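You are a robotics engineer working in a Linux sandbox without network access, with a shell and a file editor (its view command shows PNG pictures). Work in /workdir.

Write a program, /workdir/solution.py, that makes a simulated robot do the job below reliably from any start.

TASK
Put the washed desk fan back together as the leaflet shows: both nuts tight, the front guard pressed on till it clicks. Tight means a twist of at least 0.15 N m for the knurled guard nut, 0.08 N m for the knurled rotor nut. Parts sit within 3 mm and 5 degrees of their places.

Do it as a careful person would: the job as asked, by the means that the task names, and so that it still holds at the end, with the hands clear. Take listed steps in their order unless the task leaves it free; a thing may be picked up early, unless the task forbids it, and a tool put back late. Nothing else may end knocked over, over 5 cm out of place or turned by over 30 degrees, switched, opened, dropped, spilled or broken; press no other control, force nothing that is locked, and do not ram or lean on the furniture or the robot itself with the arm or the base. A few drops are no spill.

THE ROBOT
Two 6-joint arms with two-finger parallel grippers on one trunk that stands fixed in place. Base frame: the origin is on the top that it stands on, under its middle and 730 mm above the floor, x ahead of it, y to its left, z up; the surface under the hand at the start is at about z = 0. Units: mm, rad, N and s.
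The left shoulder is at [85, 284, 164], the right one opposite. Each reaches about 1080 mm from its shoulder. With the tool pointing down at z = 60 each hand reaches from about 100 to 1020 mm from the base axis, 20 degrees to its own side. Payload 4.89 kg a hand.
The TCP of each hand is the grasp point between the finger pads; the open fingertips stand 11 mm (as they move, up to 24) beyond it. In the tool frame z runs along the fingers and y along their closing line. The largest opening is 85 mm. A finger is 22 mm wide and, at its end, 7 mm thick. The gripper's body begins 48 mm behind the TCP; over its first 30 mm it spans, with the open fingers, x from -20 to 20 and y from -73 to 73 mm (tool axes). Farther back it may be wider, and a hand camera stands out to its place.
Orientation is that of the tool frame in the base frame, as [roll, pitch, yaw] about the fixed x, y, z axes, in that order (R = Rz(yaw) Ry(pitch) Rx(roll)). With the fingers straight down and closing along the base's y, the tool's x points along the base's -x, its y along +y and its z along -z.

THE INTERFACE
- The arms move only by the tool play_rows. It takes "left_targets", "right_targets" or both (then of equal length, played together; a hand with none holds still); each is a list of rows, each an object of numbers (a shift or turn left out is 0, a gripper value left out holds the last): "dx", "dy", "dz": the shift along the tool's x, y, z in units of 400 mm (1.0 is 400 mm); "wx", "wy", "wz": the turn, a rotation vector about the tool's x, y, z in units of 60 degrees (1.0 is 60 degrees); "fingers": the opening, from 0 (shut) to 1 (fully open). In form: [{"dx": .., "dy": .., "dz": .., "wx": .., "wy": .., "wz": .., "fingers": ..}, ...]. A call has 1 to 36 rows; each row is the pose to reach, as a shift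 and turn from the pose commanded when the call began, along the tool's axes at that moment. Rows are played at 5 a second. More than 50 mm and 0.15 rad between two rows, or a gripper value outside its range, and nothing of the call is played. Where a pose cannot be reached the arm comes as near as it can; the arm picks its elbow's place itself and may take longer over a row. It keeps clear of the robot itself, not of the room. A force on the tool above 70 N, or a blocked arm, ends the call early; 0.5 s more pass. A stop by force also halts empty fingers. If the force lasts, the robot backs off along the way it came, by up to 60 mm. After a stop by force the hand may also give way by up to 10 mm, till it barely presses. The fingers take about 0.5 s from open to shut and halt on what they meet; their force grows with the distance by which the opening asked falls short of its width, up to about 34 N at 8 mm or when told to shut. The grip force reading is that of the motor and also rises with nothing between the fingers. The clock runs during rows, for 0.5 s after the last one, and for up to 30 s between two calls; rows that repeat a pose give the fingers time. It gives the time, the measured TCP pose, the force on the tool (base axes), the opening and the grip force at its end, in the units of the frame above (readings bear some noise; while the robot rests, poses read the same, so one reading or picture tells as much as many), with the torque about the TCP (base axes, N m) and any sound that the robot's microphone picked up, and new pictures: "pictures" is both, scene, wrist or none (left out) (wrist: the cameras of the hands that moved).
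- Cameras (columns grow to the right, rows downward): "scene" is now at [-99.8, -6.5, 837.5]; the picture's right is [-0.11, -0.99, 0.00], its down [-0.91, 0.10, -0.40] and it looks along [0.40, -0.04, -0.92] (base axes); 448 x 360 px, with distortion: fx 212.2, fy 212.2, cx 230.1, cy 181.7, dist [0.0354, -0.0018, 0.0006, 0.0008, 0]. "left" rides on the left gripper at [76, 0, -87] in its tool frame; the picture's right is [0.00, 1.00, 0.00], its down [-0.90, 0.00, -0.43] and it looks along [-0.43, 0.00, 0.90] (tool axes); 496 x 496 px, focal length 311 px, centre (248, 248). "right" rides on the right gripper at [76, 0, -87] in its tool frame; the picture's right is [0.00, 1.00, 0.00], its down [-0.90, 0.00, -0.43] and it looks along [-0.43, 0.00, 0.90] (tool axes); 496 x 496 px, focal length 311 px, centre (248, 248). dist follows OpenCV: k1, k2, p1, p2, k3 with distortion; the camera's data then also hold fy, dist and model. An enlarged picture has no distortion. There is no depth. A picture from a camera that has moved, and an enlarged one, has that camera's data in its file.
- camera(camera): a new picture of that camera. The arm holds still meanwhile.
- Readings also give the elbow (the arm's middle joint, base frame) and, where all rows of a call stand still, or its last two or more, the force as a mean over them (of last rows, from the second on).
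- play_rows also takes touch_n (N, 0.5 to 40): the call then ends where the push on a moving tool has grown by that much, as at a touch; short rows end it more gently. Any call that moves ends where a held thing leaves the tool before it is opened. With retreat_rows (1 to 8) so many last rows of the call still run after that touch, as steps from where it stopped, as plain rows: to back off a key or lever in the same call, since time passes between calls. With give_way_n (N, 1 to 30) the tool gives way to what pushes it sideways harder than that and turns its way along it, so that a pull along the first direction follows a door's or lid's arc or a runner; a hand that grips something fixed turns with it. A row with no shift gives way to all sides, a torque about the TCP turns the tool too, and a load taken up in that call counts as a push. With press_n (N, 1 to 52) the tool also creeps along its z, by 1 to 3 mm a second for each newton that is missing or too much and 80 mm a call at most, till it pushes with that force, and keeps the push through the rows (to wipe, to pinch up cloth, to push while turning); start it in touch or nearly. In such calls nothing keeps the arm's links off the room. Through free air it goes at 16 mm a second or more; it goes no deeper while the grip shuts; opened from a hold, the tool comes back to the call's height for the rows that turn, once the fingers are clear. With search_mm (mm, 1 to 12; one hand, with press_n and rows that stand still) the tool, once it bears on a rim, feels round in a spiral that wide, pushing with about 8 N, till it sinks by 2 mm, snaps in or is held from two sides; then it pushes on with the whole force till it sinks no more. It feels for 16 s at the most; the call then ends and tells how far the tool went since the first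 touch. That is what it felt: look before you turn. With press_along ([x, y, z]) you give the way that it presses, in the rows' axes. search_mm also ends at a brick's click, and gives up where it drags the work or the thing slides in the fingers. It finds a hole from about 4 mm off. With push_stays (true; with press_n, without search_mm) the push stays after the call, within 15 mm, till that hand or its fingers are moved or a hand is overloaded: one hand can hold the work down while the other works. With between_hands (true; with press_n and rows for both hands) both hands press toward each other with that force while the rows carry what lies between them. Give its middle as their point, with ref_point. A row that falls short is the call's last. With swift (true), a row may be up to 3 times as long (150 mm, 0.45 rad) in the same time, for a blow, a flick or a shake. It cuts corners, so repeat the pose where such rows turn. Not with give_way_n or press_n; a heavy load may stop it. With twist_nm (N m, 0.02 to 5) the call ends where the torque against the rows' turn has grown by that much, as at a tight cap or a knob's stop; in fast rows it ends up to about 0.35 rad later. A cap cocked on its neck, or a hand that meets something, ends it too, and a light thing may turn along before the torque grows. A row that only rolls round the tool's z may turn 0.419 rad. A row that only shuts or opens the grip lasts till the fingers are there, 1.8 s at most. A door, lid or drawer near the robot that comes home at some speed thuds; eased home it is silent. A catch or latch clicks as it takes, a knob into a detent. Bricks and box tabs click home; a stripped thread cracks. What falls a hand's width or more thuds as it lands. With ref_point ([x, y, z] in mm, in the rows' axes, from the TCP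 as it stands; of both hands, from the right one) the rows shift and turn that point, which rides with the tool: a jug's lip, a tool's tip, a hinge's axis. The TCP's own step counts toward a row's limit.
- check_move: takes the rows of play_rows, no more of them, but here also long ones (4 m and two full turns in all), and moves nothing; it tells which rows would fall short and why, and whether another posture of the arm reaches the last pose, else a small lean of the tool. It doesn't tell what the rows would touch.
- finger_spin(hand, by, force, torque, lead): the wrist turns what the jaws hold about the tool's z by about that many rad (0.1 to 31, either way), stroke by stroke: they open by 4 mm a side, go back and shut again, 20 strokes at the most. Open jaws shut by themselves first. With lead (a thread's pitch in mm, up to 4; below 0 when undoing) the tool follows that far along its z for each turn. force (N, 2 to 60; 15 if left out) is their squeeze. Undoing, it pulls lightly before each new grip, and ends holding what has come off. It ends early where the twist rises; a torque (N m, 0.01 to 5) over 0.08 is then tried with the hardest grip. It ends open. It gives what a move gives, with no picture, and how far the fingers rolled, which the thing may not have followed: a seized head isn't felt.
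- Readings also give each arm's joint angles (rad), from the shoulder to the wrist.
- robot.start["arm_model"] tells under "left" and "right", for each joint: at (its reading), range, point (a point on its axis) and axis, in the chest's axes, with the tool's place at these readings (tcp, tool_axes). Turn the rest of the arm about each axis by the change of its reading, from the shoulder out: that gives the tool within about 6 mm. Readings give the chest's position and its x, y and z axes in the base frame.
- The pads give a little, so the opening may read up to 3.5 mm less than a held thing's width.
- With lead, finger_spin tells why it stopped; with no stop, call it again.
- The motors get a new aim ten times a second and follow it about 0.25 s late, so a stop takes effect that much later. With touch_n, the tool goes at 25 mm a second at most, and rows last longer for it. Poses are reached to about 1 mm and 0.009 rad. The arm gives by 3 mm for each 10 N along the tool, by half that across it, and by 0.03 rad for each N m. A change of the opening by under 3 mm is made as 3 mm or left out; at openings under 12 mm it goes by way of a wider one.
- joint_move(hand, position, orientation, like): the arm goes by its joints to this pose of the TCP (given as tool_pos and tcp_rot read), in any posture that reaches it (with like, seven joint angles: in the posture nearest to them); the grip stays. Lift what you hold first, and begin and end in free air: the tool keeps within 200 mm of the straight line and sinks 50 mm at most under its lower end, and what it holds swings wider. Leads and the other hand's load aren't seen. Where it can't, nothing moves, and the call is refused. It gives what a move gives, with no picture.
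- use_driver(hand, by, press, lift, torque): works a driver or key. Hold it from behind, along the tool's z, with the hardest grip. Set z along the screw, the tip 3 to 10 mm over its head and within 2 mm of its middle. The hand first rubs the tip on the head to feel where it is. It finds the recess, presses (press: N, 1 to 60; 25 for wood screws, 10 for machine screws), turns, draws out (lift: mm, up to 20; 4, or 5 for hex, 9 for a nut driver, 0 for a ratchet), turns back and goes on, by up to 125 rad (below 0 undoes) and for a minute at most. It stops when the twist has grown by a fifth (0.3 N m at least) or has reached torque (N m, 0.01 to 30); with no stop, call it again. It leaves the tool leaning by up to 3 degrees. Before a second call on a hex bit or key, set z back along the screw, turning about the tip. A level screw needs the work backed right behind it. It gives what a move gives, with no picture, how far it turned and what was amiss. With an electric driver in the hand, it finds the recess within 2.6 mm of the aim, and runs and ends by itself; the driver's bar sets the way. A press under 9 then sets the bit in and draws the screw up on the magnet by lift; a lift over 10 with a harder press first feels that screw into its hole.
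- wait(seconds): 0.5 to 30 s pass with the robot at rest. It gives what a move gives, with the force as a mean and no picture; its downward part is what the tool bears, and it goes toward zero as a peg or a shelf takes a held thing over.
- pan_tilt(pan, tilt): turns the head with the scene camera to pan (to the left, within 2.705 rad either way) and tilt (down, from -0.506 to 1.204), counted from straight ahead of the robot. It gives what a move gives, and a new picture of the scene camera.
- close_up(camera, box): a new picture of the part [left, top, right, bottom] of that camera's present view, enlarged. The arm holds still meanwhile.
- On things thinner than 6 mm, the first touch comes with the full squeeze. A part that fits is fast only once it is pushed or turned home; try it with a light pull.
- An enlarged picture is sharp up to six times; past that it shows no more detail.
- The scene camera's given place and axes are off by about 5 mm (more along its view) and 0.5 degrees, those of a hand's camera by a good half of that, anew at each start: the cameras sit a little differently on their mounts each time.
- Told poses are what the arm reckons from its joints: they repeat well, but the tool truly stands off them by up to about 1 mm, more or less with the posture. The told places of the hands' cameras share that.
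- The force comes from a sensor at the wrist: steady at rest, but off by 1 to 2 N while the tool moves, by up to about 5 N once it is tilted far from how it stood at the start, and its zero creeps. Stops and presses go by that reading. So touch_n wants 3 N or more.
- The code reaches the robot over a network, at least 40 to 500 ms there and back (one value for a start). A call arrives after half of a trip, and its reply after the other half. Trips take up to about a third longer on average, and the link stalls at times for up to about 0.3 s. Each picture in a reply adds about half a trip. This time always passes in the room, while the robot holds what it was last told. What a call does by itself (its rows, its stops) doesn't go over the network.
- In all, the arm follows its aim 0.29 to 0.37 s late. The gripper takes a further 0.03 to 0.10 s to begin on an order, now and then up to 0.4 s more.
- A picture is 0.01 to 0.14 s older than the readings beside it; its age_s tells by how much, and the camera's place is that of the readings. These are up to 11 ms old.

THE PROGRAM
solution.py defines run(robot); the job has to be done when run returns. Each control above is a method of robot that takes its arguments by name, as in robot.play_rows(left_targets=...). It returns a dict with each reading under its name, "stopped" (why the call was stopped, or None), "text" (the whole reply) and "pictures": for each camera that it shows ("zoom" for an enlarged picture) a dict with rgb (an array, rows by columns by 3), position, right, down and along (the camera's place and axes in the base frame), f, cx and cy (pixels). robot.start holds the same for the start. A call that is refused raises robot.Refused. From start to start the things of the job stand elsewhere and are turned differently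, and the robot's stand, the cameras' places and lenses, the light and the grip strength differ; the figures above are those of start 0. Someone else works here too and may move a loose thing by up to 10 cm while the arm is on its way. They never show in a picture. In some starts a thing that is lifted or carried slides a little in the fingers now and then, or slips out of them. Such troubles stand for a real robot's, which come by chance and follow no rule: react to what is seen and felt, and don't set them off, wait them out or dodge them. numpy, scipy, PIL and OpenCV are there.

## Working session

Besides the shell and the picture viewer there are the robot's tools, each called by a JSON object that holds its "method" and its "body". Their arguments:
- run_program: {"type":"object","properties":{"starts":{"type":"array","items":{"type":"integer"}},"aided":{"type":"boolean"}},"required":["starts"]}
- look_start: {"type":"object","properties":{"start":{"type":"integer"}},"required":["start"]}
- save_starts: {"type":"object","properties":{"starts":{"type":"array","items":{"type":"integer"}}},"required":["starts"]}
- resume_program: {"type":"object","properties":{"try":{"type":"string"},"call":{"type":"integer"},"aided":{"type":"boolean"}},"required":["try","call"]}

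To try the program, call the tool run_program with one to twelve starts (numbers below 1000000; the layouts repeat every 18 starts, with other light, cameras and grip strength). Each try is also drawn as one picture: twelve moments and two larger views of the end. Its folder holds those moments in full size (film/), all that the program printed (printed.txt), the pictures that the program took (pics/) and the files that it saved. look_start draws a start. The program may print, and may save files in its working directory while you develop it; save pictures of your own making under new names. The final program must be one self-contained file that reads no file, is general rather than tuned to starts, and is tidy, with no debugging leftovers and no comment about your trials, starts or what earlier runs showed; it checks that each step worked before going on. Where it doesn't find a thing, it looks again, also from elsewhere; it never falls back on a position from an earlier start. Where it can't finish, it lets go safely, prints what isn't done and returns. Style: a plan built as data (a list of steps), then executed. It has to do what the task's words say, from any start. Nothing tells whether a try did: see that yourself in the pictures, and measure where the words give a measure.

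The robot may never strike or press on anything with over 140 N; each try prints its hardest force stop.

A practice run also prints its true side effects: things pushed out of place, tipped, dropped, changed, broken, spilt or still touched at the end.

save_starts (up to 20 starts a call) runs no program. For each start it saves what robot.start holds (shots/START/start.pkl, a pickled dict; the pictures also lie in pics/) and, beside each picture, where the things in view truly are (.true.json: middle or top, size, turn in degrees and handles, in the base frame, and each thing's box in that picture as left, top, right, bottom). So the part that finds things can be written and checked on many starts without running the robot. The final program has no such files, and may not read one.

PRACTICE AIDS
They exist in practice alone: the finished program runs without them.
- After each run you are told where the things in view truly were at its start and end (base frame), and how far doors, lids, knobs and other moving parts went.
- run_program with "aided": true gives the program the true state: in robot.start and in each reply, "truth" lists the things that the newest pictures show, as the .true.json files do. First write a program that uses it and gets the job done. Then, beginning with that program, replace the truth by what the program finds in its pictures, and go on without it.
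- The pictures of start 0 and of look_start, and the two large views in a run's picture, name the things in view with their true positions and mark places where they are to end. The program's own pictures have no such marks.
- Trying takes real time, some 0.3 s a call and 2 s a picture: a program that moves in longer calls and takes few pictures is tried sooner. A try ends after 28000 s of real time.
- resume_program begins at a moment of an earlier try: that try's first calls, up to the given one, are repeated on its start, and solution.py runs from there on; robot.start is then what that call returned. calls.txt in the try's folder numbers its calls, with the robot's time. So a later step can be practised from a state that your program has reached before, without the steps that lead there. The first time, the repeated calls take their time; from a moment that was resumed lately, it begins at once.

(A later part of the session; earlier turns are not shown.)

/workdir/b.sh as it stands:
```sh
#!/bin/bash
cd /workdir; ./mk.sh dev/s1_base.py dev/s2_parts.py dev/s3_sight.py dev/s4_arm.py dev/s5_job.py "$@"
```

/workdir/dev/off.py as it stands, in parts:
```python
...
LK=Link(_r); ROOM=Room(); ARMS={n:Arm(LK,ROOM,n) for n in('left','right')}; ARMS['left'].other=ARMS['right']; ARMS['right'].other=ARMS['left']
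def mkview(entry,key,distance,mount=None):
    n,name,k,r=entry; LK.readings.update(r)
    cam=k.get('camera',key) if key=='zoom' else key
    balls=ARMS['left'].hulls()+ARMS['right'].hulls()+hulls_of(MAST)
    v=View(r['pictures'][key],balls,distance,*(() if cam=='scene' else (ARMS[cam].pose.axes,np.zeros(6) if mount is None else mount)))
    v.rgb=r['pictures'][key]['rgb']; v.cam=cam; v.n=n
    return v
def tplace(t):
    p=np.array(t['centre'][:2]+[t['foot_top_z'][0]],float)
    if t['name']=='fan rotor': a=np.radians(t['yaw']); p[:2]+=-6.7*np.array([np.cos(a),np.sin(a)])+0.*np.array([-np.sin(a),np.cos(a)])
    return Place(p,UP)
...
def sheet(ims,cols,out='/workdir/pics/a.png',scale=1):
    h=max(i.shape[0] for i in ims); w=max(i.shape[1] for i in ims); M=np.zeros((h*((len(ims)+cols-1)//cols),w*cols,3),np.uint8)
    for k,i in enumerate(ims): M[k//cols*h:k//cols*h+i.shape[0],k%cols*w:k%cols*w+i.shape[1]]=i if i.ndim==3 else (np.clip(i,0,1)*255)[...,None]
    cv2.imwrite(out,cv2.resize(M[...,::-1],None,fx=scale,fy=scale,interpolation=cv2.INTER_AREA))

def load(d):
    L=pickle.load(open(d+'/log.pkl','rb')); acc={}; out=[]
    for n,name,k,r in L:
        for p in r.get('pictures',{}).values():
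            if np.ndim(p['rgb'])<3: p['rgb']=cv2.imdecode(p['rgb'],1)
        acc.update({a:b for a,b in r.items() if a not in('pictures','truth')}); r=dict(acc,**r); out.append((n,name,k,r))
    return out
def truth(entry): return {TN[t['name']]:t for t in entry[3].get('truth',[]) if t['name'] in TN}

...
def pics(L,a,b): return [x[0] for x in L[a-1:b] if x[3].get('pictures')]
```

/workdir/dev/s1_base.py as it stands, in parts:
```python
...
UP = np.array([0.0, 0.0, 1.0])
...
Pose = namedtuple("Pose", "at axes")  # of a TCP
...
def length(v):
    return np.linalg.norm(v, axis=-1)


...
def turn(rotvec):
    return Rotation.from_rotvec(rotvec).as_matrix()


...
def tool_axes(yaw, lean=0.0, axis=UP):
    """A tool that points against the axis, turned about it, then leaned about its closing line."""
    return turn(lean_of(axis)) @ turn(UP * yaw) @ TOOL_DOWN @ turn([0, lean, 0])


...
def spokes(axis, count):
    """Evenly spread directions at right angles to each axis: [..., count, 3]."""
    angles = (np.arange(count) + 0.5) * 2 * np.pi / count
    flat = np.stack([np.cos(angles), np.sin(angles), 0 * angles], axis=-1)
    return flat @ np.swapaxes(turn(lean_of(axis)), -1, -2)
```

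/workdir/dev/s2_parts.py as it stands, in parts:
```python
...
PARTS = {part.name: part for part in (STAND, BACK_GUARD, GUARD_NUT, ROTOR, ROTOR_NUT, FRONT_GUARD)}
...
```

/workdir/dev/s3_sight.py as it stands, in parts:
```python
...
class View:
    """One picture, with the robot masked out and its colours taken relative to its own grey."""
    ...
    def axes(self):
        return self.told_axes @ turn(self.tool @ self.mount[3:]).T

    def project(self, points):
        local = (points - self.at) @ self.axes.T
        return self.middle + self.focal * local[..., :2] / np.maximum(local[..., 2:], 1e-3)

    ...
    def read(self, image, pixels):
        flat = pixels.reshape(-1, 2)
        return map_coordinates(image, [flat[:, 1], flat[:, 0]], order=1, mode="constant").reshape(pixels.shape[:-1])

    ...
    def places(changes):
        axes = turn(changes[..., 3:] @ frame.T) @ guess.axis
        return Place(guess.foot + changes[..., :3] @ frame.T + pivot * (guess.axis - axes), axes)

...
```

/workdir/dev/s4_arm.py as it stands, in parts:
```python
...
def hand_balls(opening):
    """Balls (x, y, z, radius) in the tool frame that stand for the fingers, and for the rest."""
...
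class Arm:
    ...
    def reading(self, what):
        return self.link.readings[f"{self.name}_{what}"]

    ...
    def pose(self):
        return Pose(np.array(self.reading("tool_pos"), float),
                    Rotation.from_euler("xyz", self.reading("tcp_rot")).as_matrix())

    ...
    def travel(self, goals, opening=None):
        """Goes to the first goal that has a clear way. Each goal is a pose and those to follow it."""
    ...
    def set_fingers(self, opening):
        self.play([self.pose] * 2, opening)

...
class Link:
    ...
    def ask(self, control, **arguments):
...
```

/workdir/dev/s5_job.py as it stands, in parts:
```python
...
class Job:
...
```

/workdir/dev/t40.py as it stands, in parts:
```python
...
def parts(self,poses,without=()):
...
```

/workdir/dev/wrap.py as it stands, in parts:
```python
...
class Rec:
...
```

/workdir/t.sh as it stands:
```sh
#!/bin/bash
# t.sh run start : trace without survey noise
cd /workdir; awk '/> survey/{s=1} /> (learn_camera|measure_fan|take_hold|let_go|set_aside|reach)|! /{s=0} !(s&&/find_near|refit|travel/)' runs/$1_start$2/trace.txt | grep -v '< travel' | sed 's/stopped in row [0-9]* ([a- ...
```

View /workdir/pics/a.png

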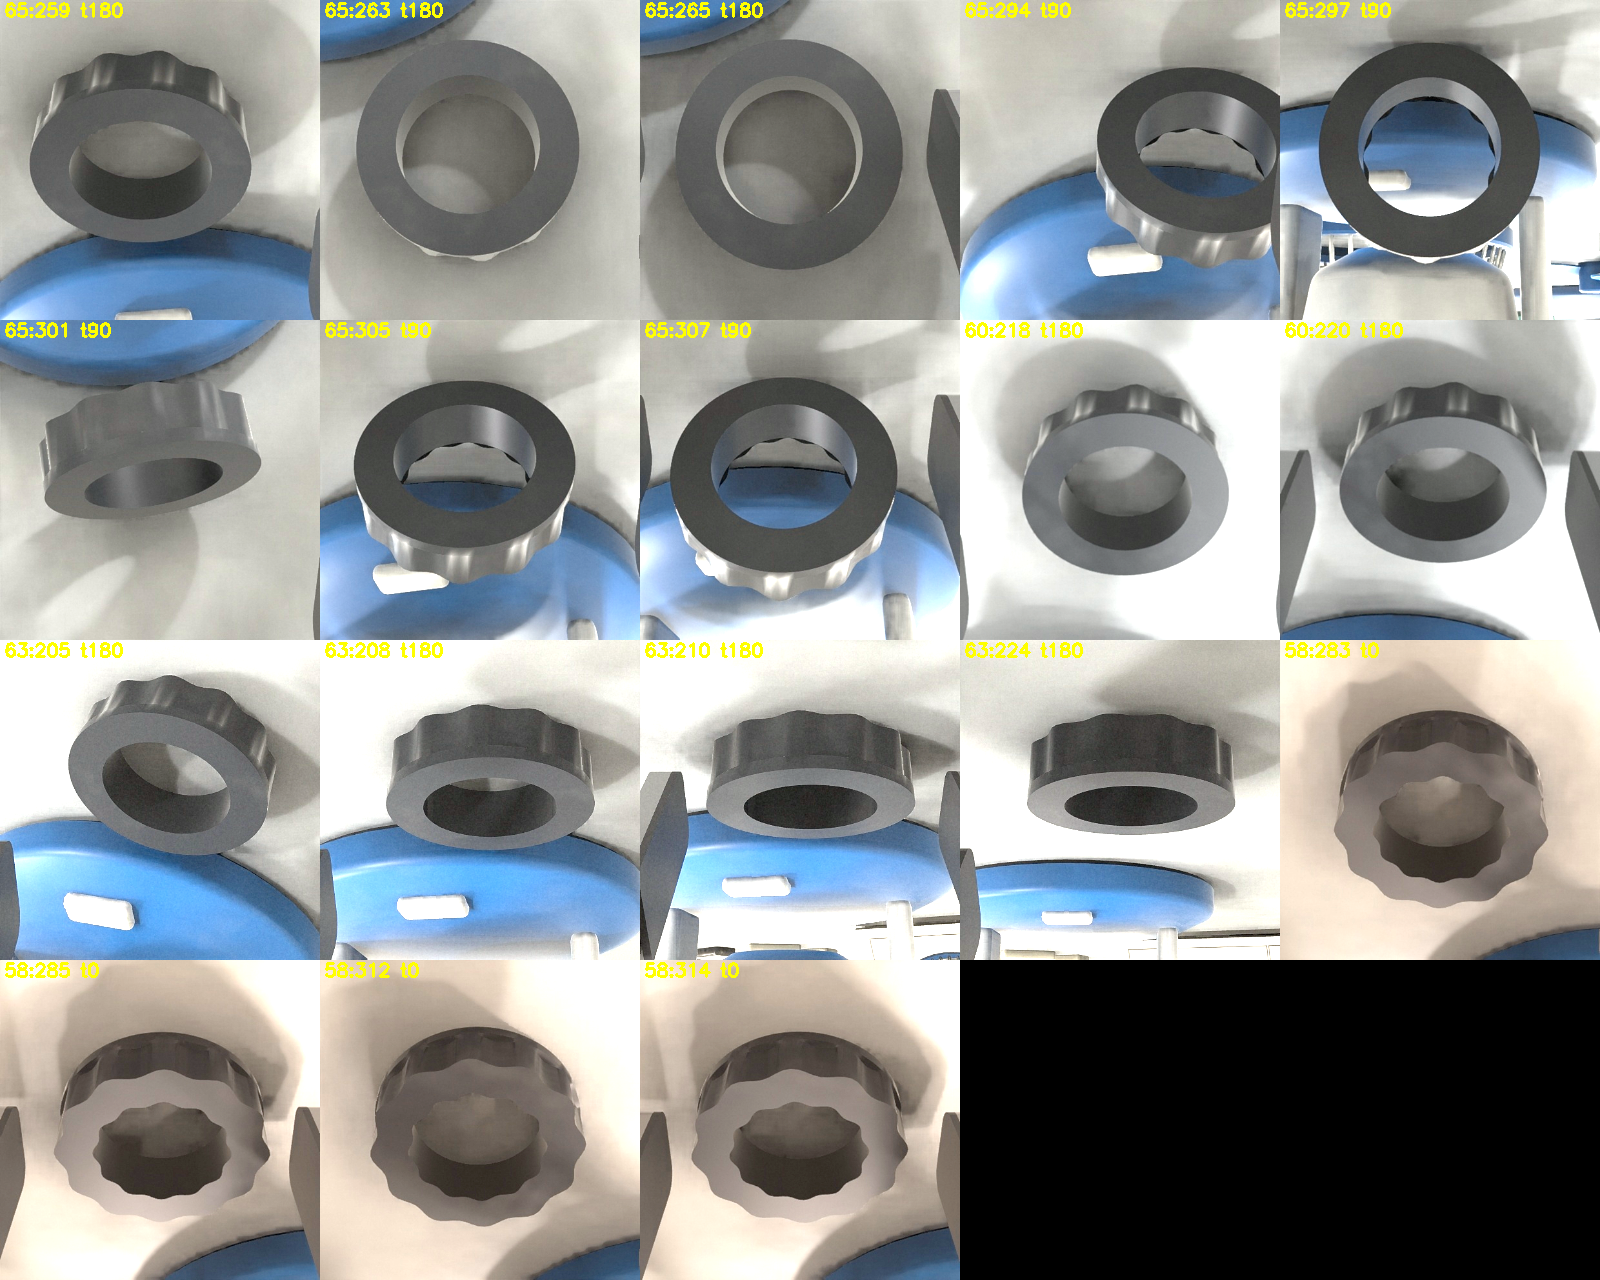

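```bash
cd /workdir; ./t.sh 032 65 150 | awk '/DROP/{c++} c>=1' | grep -v 'measure_fan\|stand' | sed -n 60,78p; ./t.sh 032 63 150 | awk '/DROP/{c++} c>=1' | grep -v 'measure_fan\|stand' | sed -n 10,32p;  cat > dev/t46.py <<'E'
exec(open('/workdir/dev/off.py').read())
ims=[]
for s,a,b in ((62,170,182),(56,184,196)):
    L=load(f'/workdir/runs/032_start{s}')
    for n in pics(L,a,b)[-4:]: ims.append(cv2.resize(list(L[n-1][3]['pictures'].values())[0]['rgb'],(400,400)))
sheet(ims,4)
E
python3 dev/t46.py
```

```text
[320 t507] > take_hold left guard nut
[323 t509] < refit guard nut [265.7 226.3 24. ] 90.0deg s0.65 (next 0.61 90deg) d0.38 T[260. 223. 24.] tilt 90 yaw 120.0 cpu2.5
[327 t516] < refit guard nut [265.3 226.1 24. ] 90.0deg s0.73 (next 0.66 90deg) d0.50 T[260. 223. 24.] tilt 90 yaw 120.0 cpu2.3
[328 t519] stop TOUCH [247.6 215.3 67.1] [0.1, 0.9, -0.2] yaw 30.2
[332 t522] < refit guard nut [265.4 226.2 24. ] 90.0deg s0.70 (next 0.65 90deg) d0.49 T[260. 223. 24.] tilt 90 yaw 120.0 cpu2.2
[333 t526] stop TOUCH [247.2 215.5 67.8] [0.2, 0.4, -0.3] yaw 30.0
[337 t529] < refit guard nut [265.6 226.3 24. ] 90.0deg s0.69 (next 0.64 90deg) d0.50 T[260. 223. 24.] tilt 90 yaw 120.0 cpu2.2
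[338 t534] stop TOUCH [247.4 216.2 55.4] [0.2, 3.2, -0.2] yaw 29.6
[342 t536] < refit guard nut [265.3 226.3 24. ] 90.0deg s0.71 (next 0.65 90deg) d0.50 T[260. 223. 24.] tilt 90 yaw 120.0 cpu2.3
[343 t541] stop TOUCH [248.6 216.2 54.1] [0.2, 0.6, -0.2] yaw 29.7
[347 t544] < refit guard nut [265.6 226.4 24. ] 90.0deg s0.71 (next 0.65 90deg) d0.50 T[260. 223. 24.] tilt 90 yaw 120.0 cpu2.1
[348 t548] stop TOUCH [247.9 215.8 65.5] [0.3, 0.7, -0.5] yaw 30.0
[349 t549] ! take_hold the fingers do not get round the guard nut
[349 t549] ! attempt the fingers do not get round the guard nut
[349 t549] > let_go 
[356 t561] > attempt guard nut
[356 t561] STATE 4
[356 t561] > survey guard nut
[367 t561] > find_on_fan guard nut
[179 t229] > find_on_fan guard nut
[192 t265] < find_fallen guard nut [274.3 57.6 4.5] 15.8deg s0.46 d0.39 | [461.3 88.2 204.5] 105.5deg s0.79 d0.50 T[274. 58. 7.] tilt 180 yaw -121.0 c
[201 t291] > take_hold left guard nut
[202 t295] detour 5
[205 t302] < refit guard nut [273.6 59.1 13. ] 180.0deg s0.54 (next 0.49 0deg) d0.29 T[274. 58. 7.] tilt 180 yaw -121.0 cpu2.3
[208 t307] < refit guard nut [273.2 59.1 13. ] 180.0deg s0.47 (next 0.44 0deg) d0.32 T[274. 58. 7.] tilt 180 yaw -121.0 cpu2.4
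[210 t313] < refit guard nut [273.2 59. 13. ] 180.0deg s0.53 (next 0.42 0deg) d0.50 T[274. 58. 7.] tilt 180 yaw -121.0 cpu2.3
[212 t319] > lift left
[214 t321] < find_near guard nut [256.3 66.6 40.2] 179.5deg s0.66 d0.45 T[255. 67. 35.] tilt 180 yaw -122.0
[214 t321] < measure_load in hand [ 1.6 0.4 16.6] [34.1 -0.1] open 47.2 
[214 t321] > put_down left
[214 t321] > carry left [200. 80. 0.] 35
[217 t326] < find_near guard nut [200.8 80. 48.3] 179.4deg s0.74 d0.44 T[199. 80. 43.] tilt 180 yaw -107.0
[217 t326] < measure_load in hand [ 1.6 0.3 16.6] [34.1 -0.1] open 47.2 
[219 t331] stop TOUCH [191.4 80.6 26.6] [-1.2, -1.3, 2.1] yaw 172.4
[219 t331] > release left guard nut [199.8 79.9 13. ] 180.0deg
[221 t334] > take_hold left guard nut
[224 t336] < refit guard nut [197.4 80.4 13. ] 180.0deg s0.71 (next 0.61 0deg) d0.25 T[199. 80. 7.] tilt 180 yaw -107.0 cpu2.2
[227 t342] < refit guard nut [197.8 80.3 13. ] 180.0deg s0.74 (next 0.62 0deg) d0.32 T[199. 80. 7.] tilt 180 yaw -107.0 cpu2.0
[229 t347] < refit guard nut [199.6 80. 0. ] 0.0deg s0.74 (next 0.69 180deg) d0.74 T[199. 80. 7.] tilt 180 yaw -107.0 cpu2.3
[233 t356] < refit guard nut [199.4 80.1 13. ] 180.0deg s0.61 (next 0.52 0deg) d0.18 T[199. 80. 7.] tilt 180 yaw -107.0 cpu2.2
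[236 t363] < refit guard nut [199. 80.2 13. ] 180.0deg s0.67 (next 0.55 0deg) d0.21 T[199. 80. 7.] tilt 180 yaw -107.0 cpu2.1
[238 t369] < refit guard nut [198.8 80. 13. ] 180.0deg s0.55 (next 0.52 0deg) d0.16 T[199. 80. 7.] tilt 180 yaw -107.0 cpu2.4
```

View /workdir/pics/a.png

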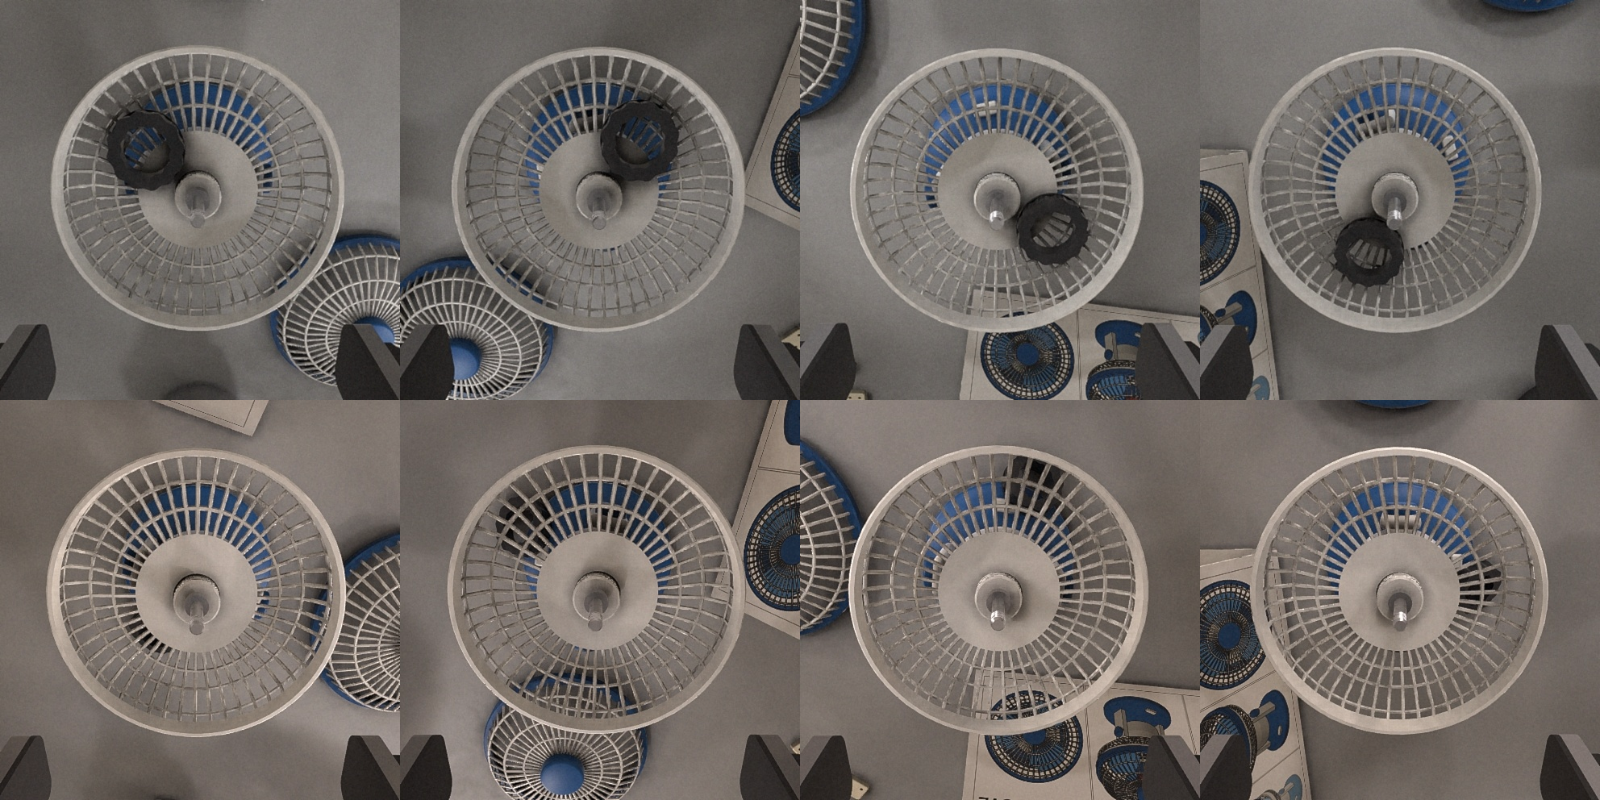

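```bash
cd /workdir; cat > dev/t47.py <<'E'
exec(open('/workdir/dev/off.py').read())
exec(open('/workdir/dev/t40.py').read().split('def parts')[1].split('fan=np')[0].join(['def parts','']))
for s,ns in ((58,[213,218]),(65,[328,338,343])):
    L=load(f'/workdir/runs/032_start{s}'); T={}
    for n in ns:
        for e in L[:n]: T.update(truth(e))
        ROOM.places={k:tplace(t) for k,t in T.items() if k in PARTS and k!='guard nut'}
        arm=ARMS['left']
        for m in (n-1,n):
            LK.readings.update(L[m-1][3]); p=arm.pose
            print(s,m,L[m-1][1],p.at,'z',p.axes[:,2],'x',p.axes[:,0],arm.reading('force'),arm.reading('torque'),parts(arm,[p]).round(0))
        print(L[n-1][2]['left_targets'][-1],L[n-1][3]['stopped'][:40])
        f=ROOM.places['back guard']; rim=f.foot+40*UP+86*spokes(UP,90); loc=(rim-p.at)@p.axes; k=np.argsort(np.abs(loc[:,1]))[:4]; print('rim in tool',loc[k].round(0).tolist())
        print({k:v.foot.round() for k,v in ROOM.places.items()})
E
python3 dev/t47.py; ls runs/032_start65/film | head -20
```

```text
58 212 close_up [276.   50.6  58.6] z [-0.18  0.   -0.98] x [ 0.33  0.94 -0.06] [0.8, -0.4, 1.1] [0.03, 0.08, -0.02] [[  1.   1.   2. 124. 284. 273. 304. 172. 171.]]
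58 213 play_rows [276.6  50.5  57. ] z [-0.18  0.   -0.98] x [ 0.33  0.94 -0.06] [0.5, 0.2, 0.6] [-0.05, 0.07, -0.02] [[  1.   1.   2. 123. 285. 273. 304. 173. 171.]]
{'dx': 0.0016224482453717133, 'dy': 0.000926075701203517, 'dz': 0.081134347652305, 'wx': 0.0029899460993068876, 'wy': 0.001763061797785916, 'wz': 0.003841325445910575} stopped in row 1 (left hand): the force 
rim in tool [[-198.0, -1.0, -70.0], [-46.0, -1.0, -79.0], [-49.0, 4.0, -80.0], [-195.0, 4.0, -71.0]]
{'stand': array([209., -51.,   0.]), 'back guard': array([210., -50.,  98.]), 'rotor': array([ 219., -456.,    0.]), 'rotor nut': array([361., 295.,   0.]), 'front guard': array([ 260., -247.,    0.])}
58 217 close_up [278.5  52.4  58.2] z [-0.22 -0.   -0.98] x [ 0.47  0.88 -0.11] [0.8, -0.4, 0.4] [0.06, 0.09, -0.02] [[  1.   1.   9. 122. 281. 278. 313. 181. 181.]]
58 218 play_rows [278.7  52.6  56.5] z [-0.22 -0.01 -0.98] x [ 0.47  0.88 -0.11] [0.5, 0.6, 1.0] [-0.11, 0.07, 0.03] [[  1.   1.   9. 121. 281. 279. 313. 181. 181.]]
{'dx': 0.0001808403575431793, 'dy': 0.0012267523087326623, 'dz': 0.08097895527669918, 'wx': 0.0008831070382879147, 'wy': 0.0021956393932266124, 'wz': -0.005758492069388584} stopped in row 1 (left hand): the force 
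rim in tool [[-53.0, -0.0, -84.0], [-214.0, 3.0, -67.0], [-216.0, -3.0, -65.0], [-55.0, 5.0, -85.0]]
{'stand': array([209., -51.,   0.]), 'back guard': array([208., -51., 104.]), 'rotor': array([ 219., -456.,    0.]), 'rotor nut': array([361., 295.,   0.]), 'front guard': array([ 260., -247.,    0.])}
65 327 close_up [246.6 215.7  67.7] z [ 0.14  0.06 -0.99] x [0.86 0.5  0.15] [1.3, 9.9, 4.8] [-1.16, 0.1, 0.18] [[  1.   2.   7. 126. 135. 397. 396. 204. 179.]]
65 328 play_rows [247.6 215.3  67.1] z [ 0.15  0.05 -0.99] x [0.85 0.5  0.15] [0.1, 0.9, -0.2] [-0.12, 0.01, -0.03] [[  1.   2.   8. 126. 136. 398. 398. 205. 180.]]
{'dx': 0.00020928924795938472, 'dy': -0.0008669957617706836, 'dz': 0.0820188081441114, 'wx': 0.01574782329128256, 'wy': 0.0028817286206944113, 'wz': 0.00673358689733692} stopped in row 1 (left hand): the force 
rim in tool [[-53.0, 54.0, -86.0], [-59.0, 54.0, -86.0], [-47.0, 54.0, -85.0], [-65.0, 54.0, -87.0]]
{'stand': array([257.,  63.,   0.]), 'back guard': array([257.,  62., 105.]), 'rotor': array([ 306., -371.,    0.]), 'rotor nut': array([267., 386.,   0.]), 'front guard': array([ 172., -139.,    0.])}
65 337 close_up [246.8 215.7  68.1] z [ 0.14  0.07 -0.99] x [0.86 0.49 0.15] [0.0, 8.6, 4.6] [-1.03, -0.03, 0.07] [[  1.   2.   9. 129. 136. 396. 395. 204. 179.]]
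65 338 play_rows [247.4 216.2  55.4] z [ 0.13  0.08 -0.99] x [0.86 0.49 0.16] [0.2, 3.2, -0.2] [-0.29, 0.01, 0.02] [[  1.   2.  10. 116. 141. 392. 393. 202. 176.]]
{'dx': -0.000987843160230706, 'dy': -0.0003824568076307604, 'dz': 0.08283545729011664, 'wx': 0.008429541066579716, 'wy': 0.0039018861813355683, 'wz': -0.001417558729276598} stopped in row 2 (left hand): the force 
rim in tool [[-52.0, 54.0, -97.0], [-58.0, 54.0, -98.0], [-46.0, 54.0, -96.0], [-64.0, 55.0, -99.0]]
{'stand': array([257.,  62.,   0.]), 'back guard': array([257.,  60., 103.]), 'rotor': array([ 306., -371.,    0.]), 'rotor nut': array([267., 386.,   0.]), 'front guard': array([ 172., -139.,    0.])}
65 342 close_up [246.3 214.8  67.6] z [ 0.14  0.08 -0.99] x [0.86 0.49 0.16] [0.2, 0.5, -0.3] [-0.04, 0.01, -0.02] [[  1.   2.   6. 125. 138. 392. 391. 202. 177.]]
65 343 play_rows [248.6 216.2  54.1] z [ 0.13  0.07 -0.99] x [0.86 0.49 0.15] [0.2, 0.6, -0.2] [-0.09, 0.03, -0.01] [[  1.   2.  11. 113. 141. 395. 396. 204. 177.]]
{'dx': 0.0013128255803726105, 'dy': -0.0008186659047443412, 'dz': 0.08201438438271293, 'wx': -0.0028201921549291563, 'wy': -0.0018407060200224007, 'wz': -0.0038276428794443663} stopped in row 2 (left hand): the force 
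rim in tool [[-52.0, 53.0, -100.0], [-58.0, 53.0, -101.0], [-46.0, 54.0, -99.0], [-64.0, 54.0, -102.0]]
{'stand': array([257.,  62.,   0.]), 'back guard': array([257.,  61., 105.]), 'rotor': array([ 306., -371.,    0.]), 'rotor nut': array([267., 386.,   0.]), 'front guard': array([ 172., -139.,    0.])}
00_0s.png
01_44s.png
02_95s.png
03_140s.png
04_217s.png
05_340s.png
06_544s.png
07_727s.png
08_900s.png
09_1053s.png
10_1310s.png
11_1600s.png
```

```bash
cd /workdir; cat > dev/e21.py <<'E'

def run(robot):
    REC[0]=rec=Rec(robot); job=Job(rec); arm=job.arms[1]; link=job.link
    link.ask('pan_tilt',pan=-0.3,tilt=0.6)
    for k,(yaw,op) in enumerate(((0,62),(np.pi/2,62),(np.pi/2,48),(np.pi/2,85),(np.pi/2,24))):
        arm.travel([[Pose(np.array([330,-150,520.]),tool_axes(0,0)@turn([0,0,yaw]))]],op) if k<2 else arm.set_fingers(op)
        if k<2: arm.set_fingers(op)
        v=View(link.ask('camera',camera='scene')['pictures']['scene'],[],500); m=v.project(arm.pose.at+70*UP)
        link.ask('close_up',camera='scene',box=[int(x) for x in (*(m-60),*(m+60))])
    for x in rec.log:
        for p in x[3].get('pictures',{}).values(): p['rgb']=cv2.imencode('.jpg',np.asarray(p['rgb']),[1,95])[1]
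    pickle.dump(rec.log,open('log.pkl','wb'))
E
./b.sh dev/wrap.py dev/e21.py
```

```text
(no output)
```

{"method": "run_program", "body": {"starts": [0], "aided": true}}

```text
start 0: the program ran to its end; ended at 24 s after 21 calls; force stops 0; side effects: none; picture: runs/033_start0/film.png
truly, at the start (base frame, mm): desk fan stand middle [326.0, 62.0, 83.0], turned 120.0 degrees; white back guard middle [265.0, 250.0, 20.0], turned -90.0 degrees; fan rotor middle [215.0, -360.0, 13.0], turned -164.0 degrees; knurled guard nut middle [119.0, 276.0, 7.0], turned -124.0 degrees; knurled rotor nut middle [269.0, 405.0, 10.0], turned 94.0 degrees; blue front guard middle [234.0, -133.0, 30.0], turned -90.0 degrees; domino middle [550.0, -150.0, 4.0], turned -69.0 degrees; domino middle [530.0, -215.0, 4.0], turned 10.0 degrees; domino middle [590.0, -195.0, 4.0], turned -20.0 degrees; domino middle [605.0, -135.0, 4.0], turned -104.0 degrees; domino middle [545.0, -80.0, 4.0], turned -122.0 degrees; leaflet middle [524.0, 255.0, 133.0], turned -90.0 degrees; domino middle [605.0, -260.0, 4.0], turned 5.0 degrees; domino middle [600.0, -65.0, 4.0], turned -82.0 degrees; pack of cards middle [580.0, -330.0, 10.0], turned -78.0 degrees; harmonica middle [490.0, -365.0, 11.0], turned -98.0 degrees
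truly, at the end (base frame, mm): desk fan stand middle [326.0, 62.0, 83.0], turned 120.0 degrees; white back guard middle [265.0, 250.0, 20.0], turned -90.0 degrees; fan rotor middle [215.0, -360.0, 13.0], turned -164.0 degrees; blue front guard middle [234.0, -133.0, 30.0], turned -90.0 degrees; leaflet middle [524.0, 255.0, 133.0], turned -90.0 degrees; nail brush middle [545.0, 555.0, 17.0], turned -10.0 degrees
```

```bash
cd /workdir; cat > dev/t48.py <<'E'
exec(open('/workdir/dev/off.py').read())
L=load('/workdir/runs/033_start0'); ims=[]
for x in L:
    if x[1]=='close_up':
        v=mkview(x,'zoom',500); a=ARMS['right']; at,ax=a.pose; im=np.clip(np.array(v.rgb)*1.5,0,255).astype(np.uint8); im=cv2.resize(im,None,fx=1.5,fy=1.5)
        for b in hand_balls(a.reading('opening')):
            c=at+ax@b[:3]; u=v.project(c)*1.5; cv2.circle(im,tuple(int(t) for t in u),int(1.5*v.focal*b[3]/length(c-v.at)),(0,255,0),1)
        ims.append(im)
sheet(ims[:4],2)
E
python3 dev/t48.py
```

```text
(no output)
```

View /workdir/pics/a.png

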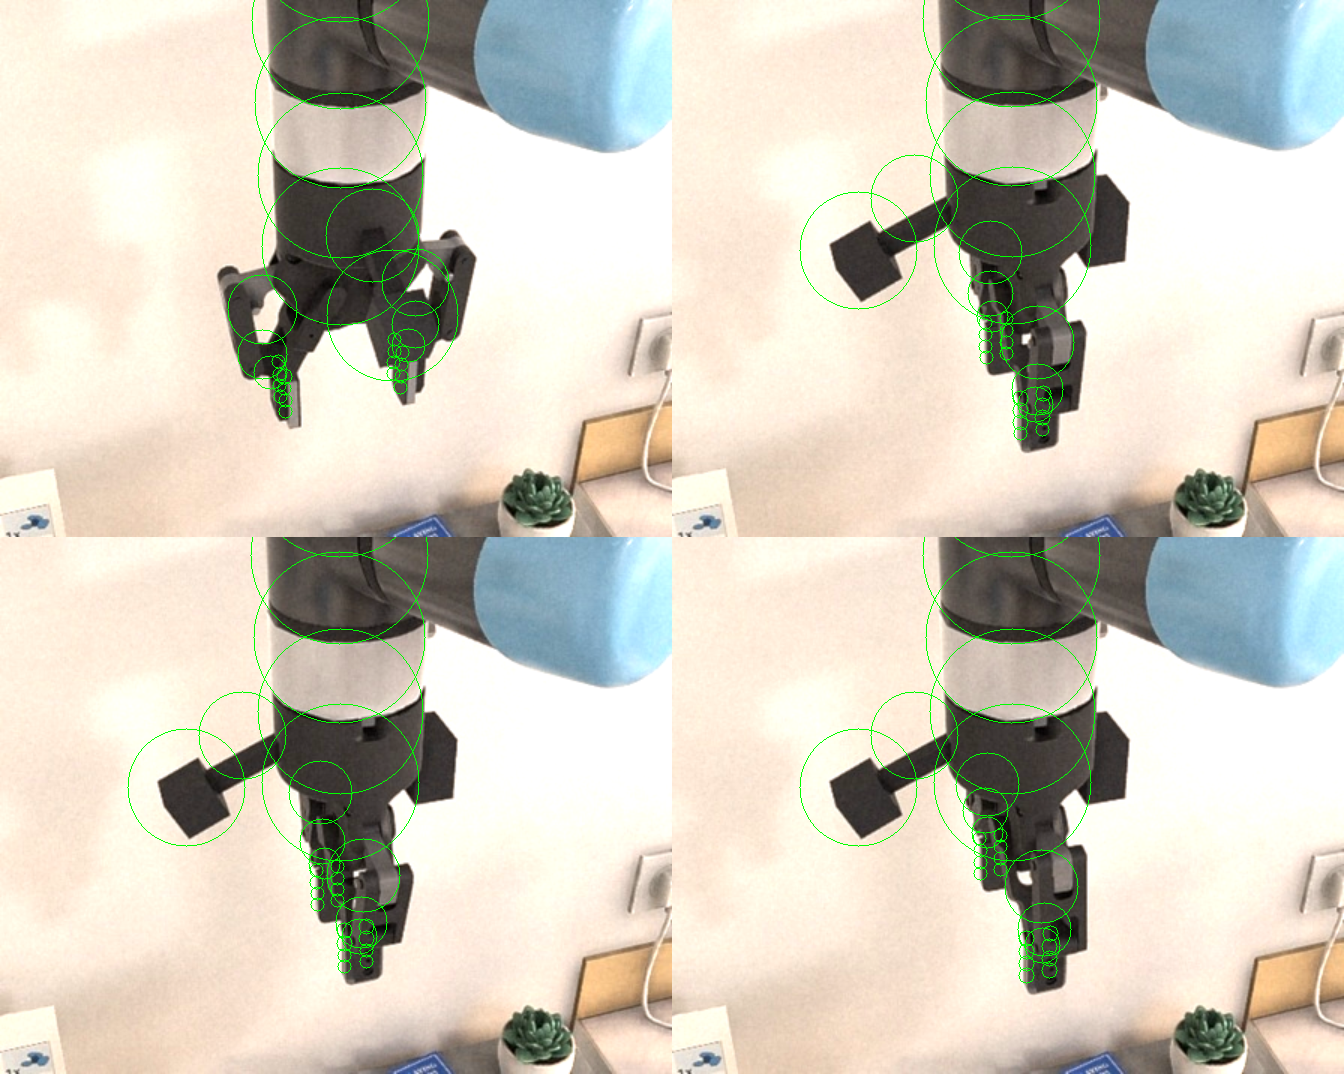

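```bash
cd /workdir && cat b.sh && wc -l dev/s*.py && cat dev/s1_base.py dev/s2_parts.py
```

```text
#!/bin/bash
cd /workdir; ./mk.sh dev/s1_base.py dev/s2_parts.py dev/s3_sight.py dev/s4_arm.py dev/s5_job.py "$@"
   98 dev/s1_base.py
  135 dev/s2_parts.py
  331 dev/s3_sight.py
  382 dev/s4_arm.py
  489 dev/s5_job.py
    1 dev/start.py
   16 dev/stats.py
 1452 total
"""Puts the washed desk fan back together: back guard, guard nut, rotor, rotor nut, front guard.

Units are mm, rad, N and N m. Places are in the robot's base frame unless a name says otherwise.
"""
from collections import namedtuple
from contextlib import suppress
from functools import cache
from itertools import islice, product

import cv2
import numpy as np
from scipy.ndimage import map_coordinates
from scipy.sparse.csgraph import dijkstra
from scipy.spatial.transform import Rotation

UP = np.array([0.0, 0.0, 1.0])
TOOL_DOWN = np.diag([-1.0, 1.0, -1.0])

Pose = namedtuple("Pose", "at axes")  # of a TCP
Place = namedtuple("Place", "foot axis")  # of a round part: the middle of its underside, and its own up


class Trouble(Exception):
    """Something did not go as meant; the step is taken up again from what is then seen."""


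class NoWay(Trouble):
    """The arm has no clear way to where it was to go, and has not moved."""


def length(v):
    return np.linalg.norm(v, axis=-1)


def dot(a, b):
    return np.sum(a * b, axis=-1)


def unit(v):
    return v / (length(v)[..., None] + 1e-12)


def turn(rotvec):
    return Rotation.from_rotvec(rotvec).as_matrix()


def turn_between(first, second):
    """The rotation vector, in the first axes, that leads to the second."""
    return Rotation.from_matrix(first.T @ second).as_rotvec()


def angle_between(a, b):
    return np.arccos(np.clip(dot(a, b), -1, 1))


def lean_of(axis):
    """The shortest rotation vector that takes UP to the axis."""
    return unit(np.cross(UP, axis) + [1e-9, 0, 0]) * angle_between(UP, axis)[..., None]


def tool_axes(yaw, lean=0.0, axis=UP):
    """A tool that points against the axis, turned about it, then leaned about its closing line."""
    return turn(lean_of(axis)) @ turn(UP * yaw) @ TOOL_DOWN @ turn([0, lean, 0])


def upright(at, z=0.0):
    return Place(np.array([at[0], at[1], z], float), UP)


def shifted(pose, by):
    return Pose(pose.at + by, pose.axes)


def backed_off(pose, by):
    return shifted(pose, -by * pose.axes[:, 2])


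def apart(poses, pose):
    """How far each of the poses is from the one; a turn counts 100 mm a radian."""
    at, axes = map(np.array, zip(*poses))
    return length(at - pose.at) + 100 * length(turn_between(pose.axes, axes))


def into_tool(pose, place):
    return Place((place.foot - pose.at) @ pose.axes, place.axis @ pose.axes)


def out_of_tool(pose, place):
    return Place(pose.at + pose.axes @ place.foot, pose.axes @ place.axis)


def spokes(axis, count):
    """Evenly spread directions at right angles to each axis: [..., count, 3]."""
    angles = (np.arange(count) + 0.5) * 2 * np.pi / count
    flat = np.stack([np.cos(angles), np.sin(angles), 0 * angles], axis=-1)
    return flat @ np.swapaxes(turn(lean_of(axis)), -1, -2)


# --------------------------------------------------------------------------------------------
# The parts. All are round, so each is told by radii and by heights over its own underside.
# --------------------------------------------------------------------------------------------

# A ring of material.
Ring = namedtuple("Ring", "inner outer low high")
# A circle along which about this share of the picture has this look.
Patch = namedtuple("Patch", "look radius z share")
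# A circular edge. "faces" is +1 for an upper edge and -1 for a lower one. "wall" is +1 on an outer
# wall, -1 in a hole and 0 where it shows only with its face. The look is stronger on the part's
# side. A crease shows all round.
Edge = namedtuple("Edge", "look radius z faces wall crease", defaults=(1, False))
# The fingers close on a wall of this width, this far from the axis, between these two heights.
Grip = namedtuple("Grip", "width opening offset low high")
# On the fan, the underside first meets its guide at the height "entry", comes to "rest" when it is
# set on, and ends at "seat".
Part = namedtuple("Part", "name radius height solid patches edges grip entry rest seat")

STAND = Part(
    "stand", 66, 165,
    solid=[Ring(0, 66, 0, 15), Ring(0, 56, 0, 100), Ring(0, 15, 100, 121), Ring(0, 5, 121, 165)],
    patches=[Patch("blue", 57, 12, 0.7), Patch("blue", 76, 0, 0), Patch("white", 27, 105, 0.9),
             Patch("blue", 27, 105, 0)],
    edges=[Edge("blue", 64.1, 2.6, -1), Edge("blue", 64.4, 12.3, 1), Edge("light", 37.8, 104.3, 1),
           Edge("any", 15, 118.8, 1, crease=True), Edge("any", 7.5, 120.1, -1),
           Edge("any", 7.5, 127.3, 1, crease=True), Edge("any", 4.05, 153.8, -1),
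           Edge("any", 3.05, 165, 1, crease=True)],
    grip=None, entry=0, rest=0, seat=0)
BACK_GUARD = Part(
    "back guard", 86, 40,
    solid=[Ring(16, 44, 0, 3), Ring(44, 53, 0, 6), Ring(53, 62, 0, 11), Ring(62, 70, 6, 17), Ring(70, 78, 10, 26),
           Ring(78, 86, 16, 40)],
    patches=[Patch("wires", 58, 10, 1), Patch("wires", 72, 20, 1), Patch("wires", 102, 20, 0),
             Patch("white", 29, 3, 0.9), Patch("blue", 10, 3, 0), Patch("blue", 58, 10, 0)],
    edges=[Edge("light", 85.25, 39.6, 1, crease=True), Edge("light", 81.8, 40.4, 1, -1, crease=True),
           Edge("light", 40.05, 3.4, 1, crease=True), Edge("light", 15.35, 3.3, 1, -1, crease=True)],
    grip=Grip(3, 24, 84, 27, 40), entry=121, rest=105, seat=105)
GUARD_NUT = Part(
    "guard nut", 24, 13,
    solid=[Ring(14, 24, 0, 13)],
    patches=[Patch("dark", 19, 12, 1), Patch("dark", 35, 5, 0), Patch("blue", 19, 12, 0)],
    edges=[Edge("dark", 23.6, -0.6, -1), Edge("dark", 23.3, 12.9, 1),
           Edge("any", 14.85, 13, 1, -1, crease=True), Edge("any", 16, -0.6, -1, -1, crease=True)],
    grip=Grip(47, 62, 0, 2.5, 13), entry=121, rest=115, seat=108)
ROTOR = Part(
    "rotor", 70, 26,
    solid=[Ring(4, 18, 0, 26), Ring(18, 70, 0, 18)],
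    patches=[Patch("navy", 11, 26, 1), Patch("blue", 32, 10, 0.7), Patch("blue", 52, 10, 0.6),
             Patch("navy", 52, 10, 0), Patch("blue", 80, 10, 0)],
    edges=[Edge("deep", 17.95, 24.2, 1), Edge("any", 18.05, 24.25, 1, crease=True),
           Edge("any", 16.6, 26, 1, crease=True), Edge("any", 4.33, 25.8, 1, -1, crease=True),
           Edge("deep", 17.5, -0.9, -1)],
    grip=Grip(36, 50, 0, 18, 26), entry=165, rest=127, seat=127)
ROTOR_NUT = Part(
    "rotor nut", 16, 20,
    solid=[Ring(0, 16, 0, 20)],
    patches=[Patch("red", 8, 14, 1), Patch("red", 28, 8, 0)],
    edges=[Edge("red", 15.8, -0.45, -1), Edge("red", 15.1, 17.3, 1), Edge("any", 15.05, 17.35, 1, crease=True),
           Edge("any", 15.8, 0, -1, 0), Edge("any", 4.1, 0, -1, 0)],
    grip=Grip(32, 48, 0, 5, 20), entry=165, rest=161, seat=153)
FRONT_GUARD = Part(
    "front guard", 90, 59,
    solid=[Ring(0, 22, 40, 59), Ring(22, 60, 36, 45), Ring(60, 80, 20, 42), Ring(80, 90, 0, 28)],
    patches=[Patch("blue", 12, 59, 1), Patch("wires", 45, 44, 1), Patch("wires", 68, 38, 1),
             Patch("blue", 38, 44, 0), Patch("wires", 108, 10, 0)],
    edges=[Edge("blue", 21.45, 55.6, 1), Edge("blue", 22.05, 44.75, -1), Edge("blue", 89.7, 9, 1),
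           Edge("blue", 89.2, 1, -1)],
    grip=Grip(43, 56, 0, 46.5, 59), entry=148, rest=139, seat=138)
PARTS = {part.name: part for part in (STAND, BACK_GUARD, GUARD_NUT, ROTOR, ROTOR_NUT, FRONT_GUARD)}

# The leaflet stands like a tent: its width, its height, and how far its ridge and its back lie
# behind its front foot.
LEAFLET_WIDTH, LEAFLET_HEIGHT, LEAFLET_RIDGE, LEAFLET_DEPTH = 420, 265, 133, 193


def skin(part, place):
    """Points on the corners of a part's rings."""
    corners = {(ring.outer, z) for ring in part.solid for z in (ring.low, ring.high)}
    return np.concatenate([place.foot + z * place.axis + r * spokes(place.axis, max(8, int(r / 2.6)))
                           for r, z in sorted(corners)])


def lying(part, spot, axis):
    """The Place of a part that lies on the spot, upright, upside down or on its side as the axis has it."""
    axis = np.sign(axis[2]) * UP if abs(axis[2]) > 0.7 else unit(axis * [1, 1, 0])
    return Place(spot + (part.height / 2 if axis[2] else part.radius) * UP - part.height / 2 * axis, axis)


def postures(part, spot):
    """The ways in which the part may have come to lie on the spot after a fall."""
    return [lying(part, spot, axis) for axis in ([UP, -UP, *spokes(UP, 8)] if part.radius < 30 else [UP])]


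def spot_under(part, place):
    """The point of the table under the part's middle."""
    return (place.foot + part.height / 2 * place.axis) * [1, 1, 0]


def lowest(part, place):
    return skin(part, place)[:, 2].min()


def gap_to_part(points, part, place):
    offset = points - place.foot
    z = offset @ place.axis
    r = np.sqrt(np.maximum(dot(offset, offset) - z * z, 0))
    return np.min([np.hypot(np.maximum(np.maximum(ring.inner - r, r - ring.outer), 0),
                            np.maximum(np.maximum(ring.low - z, z - ring.high), 0))
                   for ring in part.solid], axis=0)


class Room:
    """What is known of the table and the things on it."""

    def __init__(self):
        self.places = {}
        self.leaflet = None  # Pose of the middle of its front foot; x points to its back
        self.left_wall = np.inf

    def gap(self, points, without=()):
        """How far each point is from the nearest thing other than the table."""
        gaps = [self.left_wall - points[..., 1]]
        gaps += [gap_to_part(points, PARTS[name], place)
                 for name, place in self.places.items() if name not in without]
        if self.leaflet is not None:
            back, side, z = np.moveaxis((points - self.leaflet.at) @ self.leaflet.axes, -1, 0)
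            rear = LEAFLET_DEPTH - LEAFLET_RIDGE
            gaps.append(np.max([
                (z * LEAFLET_RIDGE - back * LEAFLET_HEIGHT) / np.hypot(LEAFLET_RIDGE, LEAFLET_HEIGHT),
                (z * rear + (back - LEAFLET_DEPTH) * LEAFLET_HEIGHT) / np.hypot(rear, LEAFLET_HEIGHT),
                np.abs(side) - LEAFLET_WIDTH / 2, z - LEAFLET_HEIGHT], axis=0))
            gaps.append(self.leaflet.at[0] + LEAFLET_DEPTH - points[..., 0])
        return np.min(gaps, axis=0)
```

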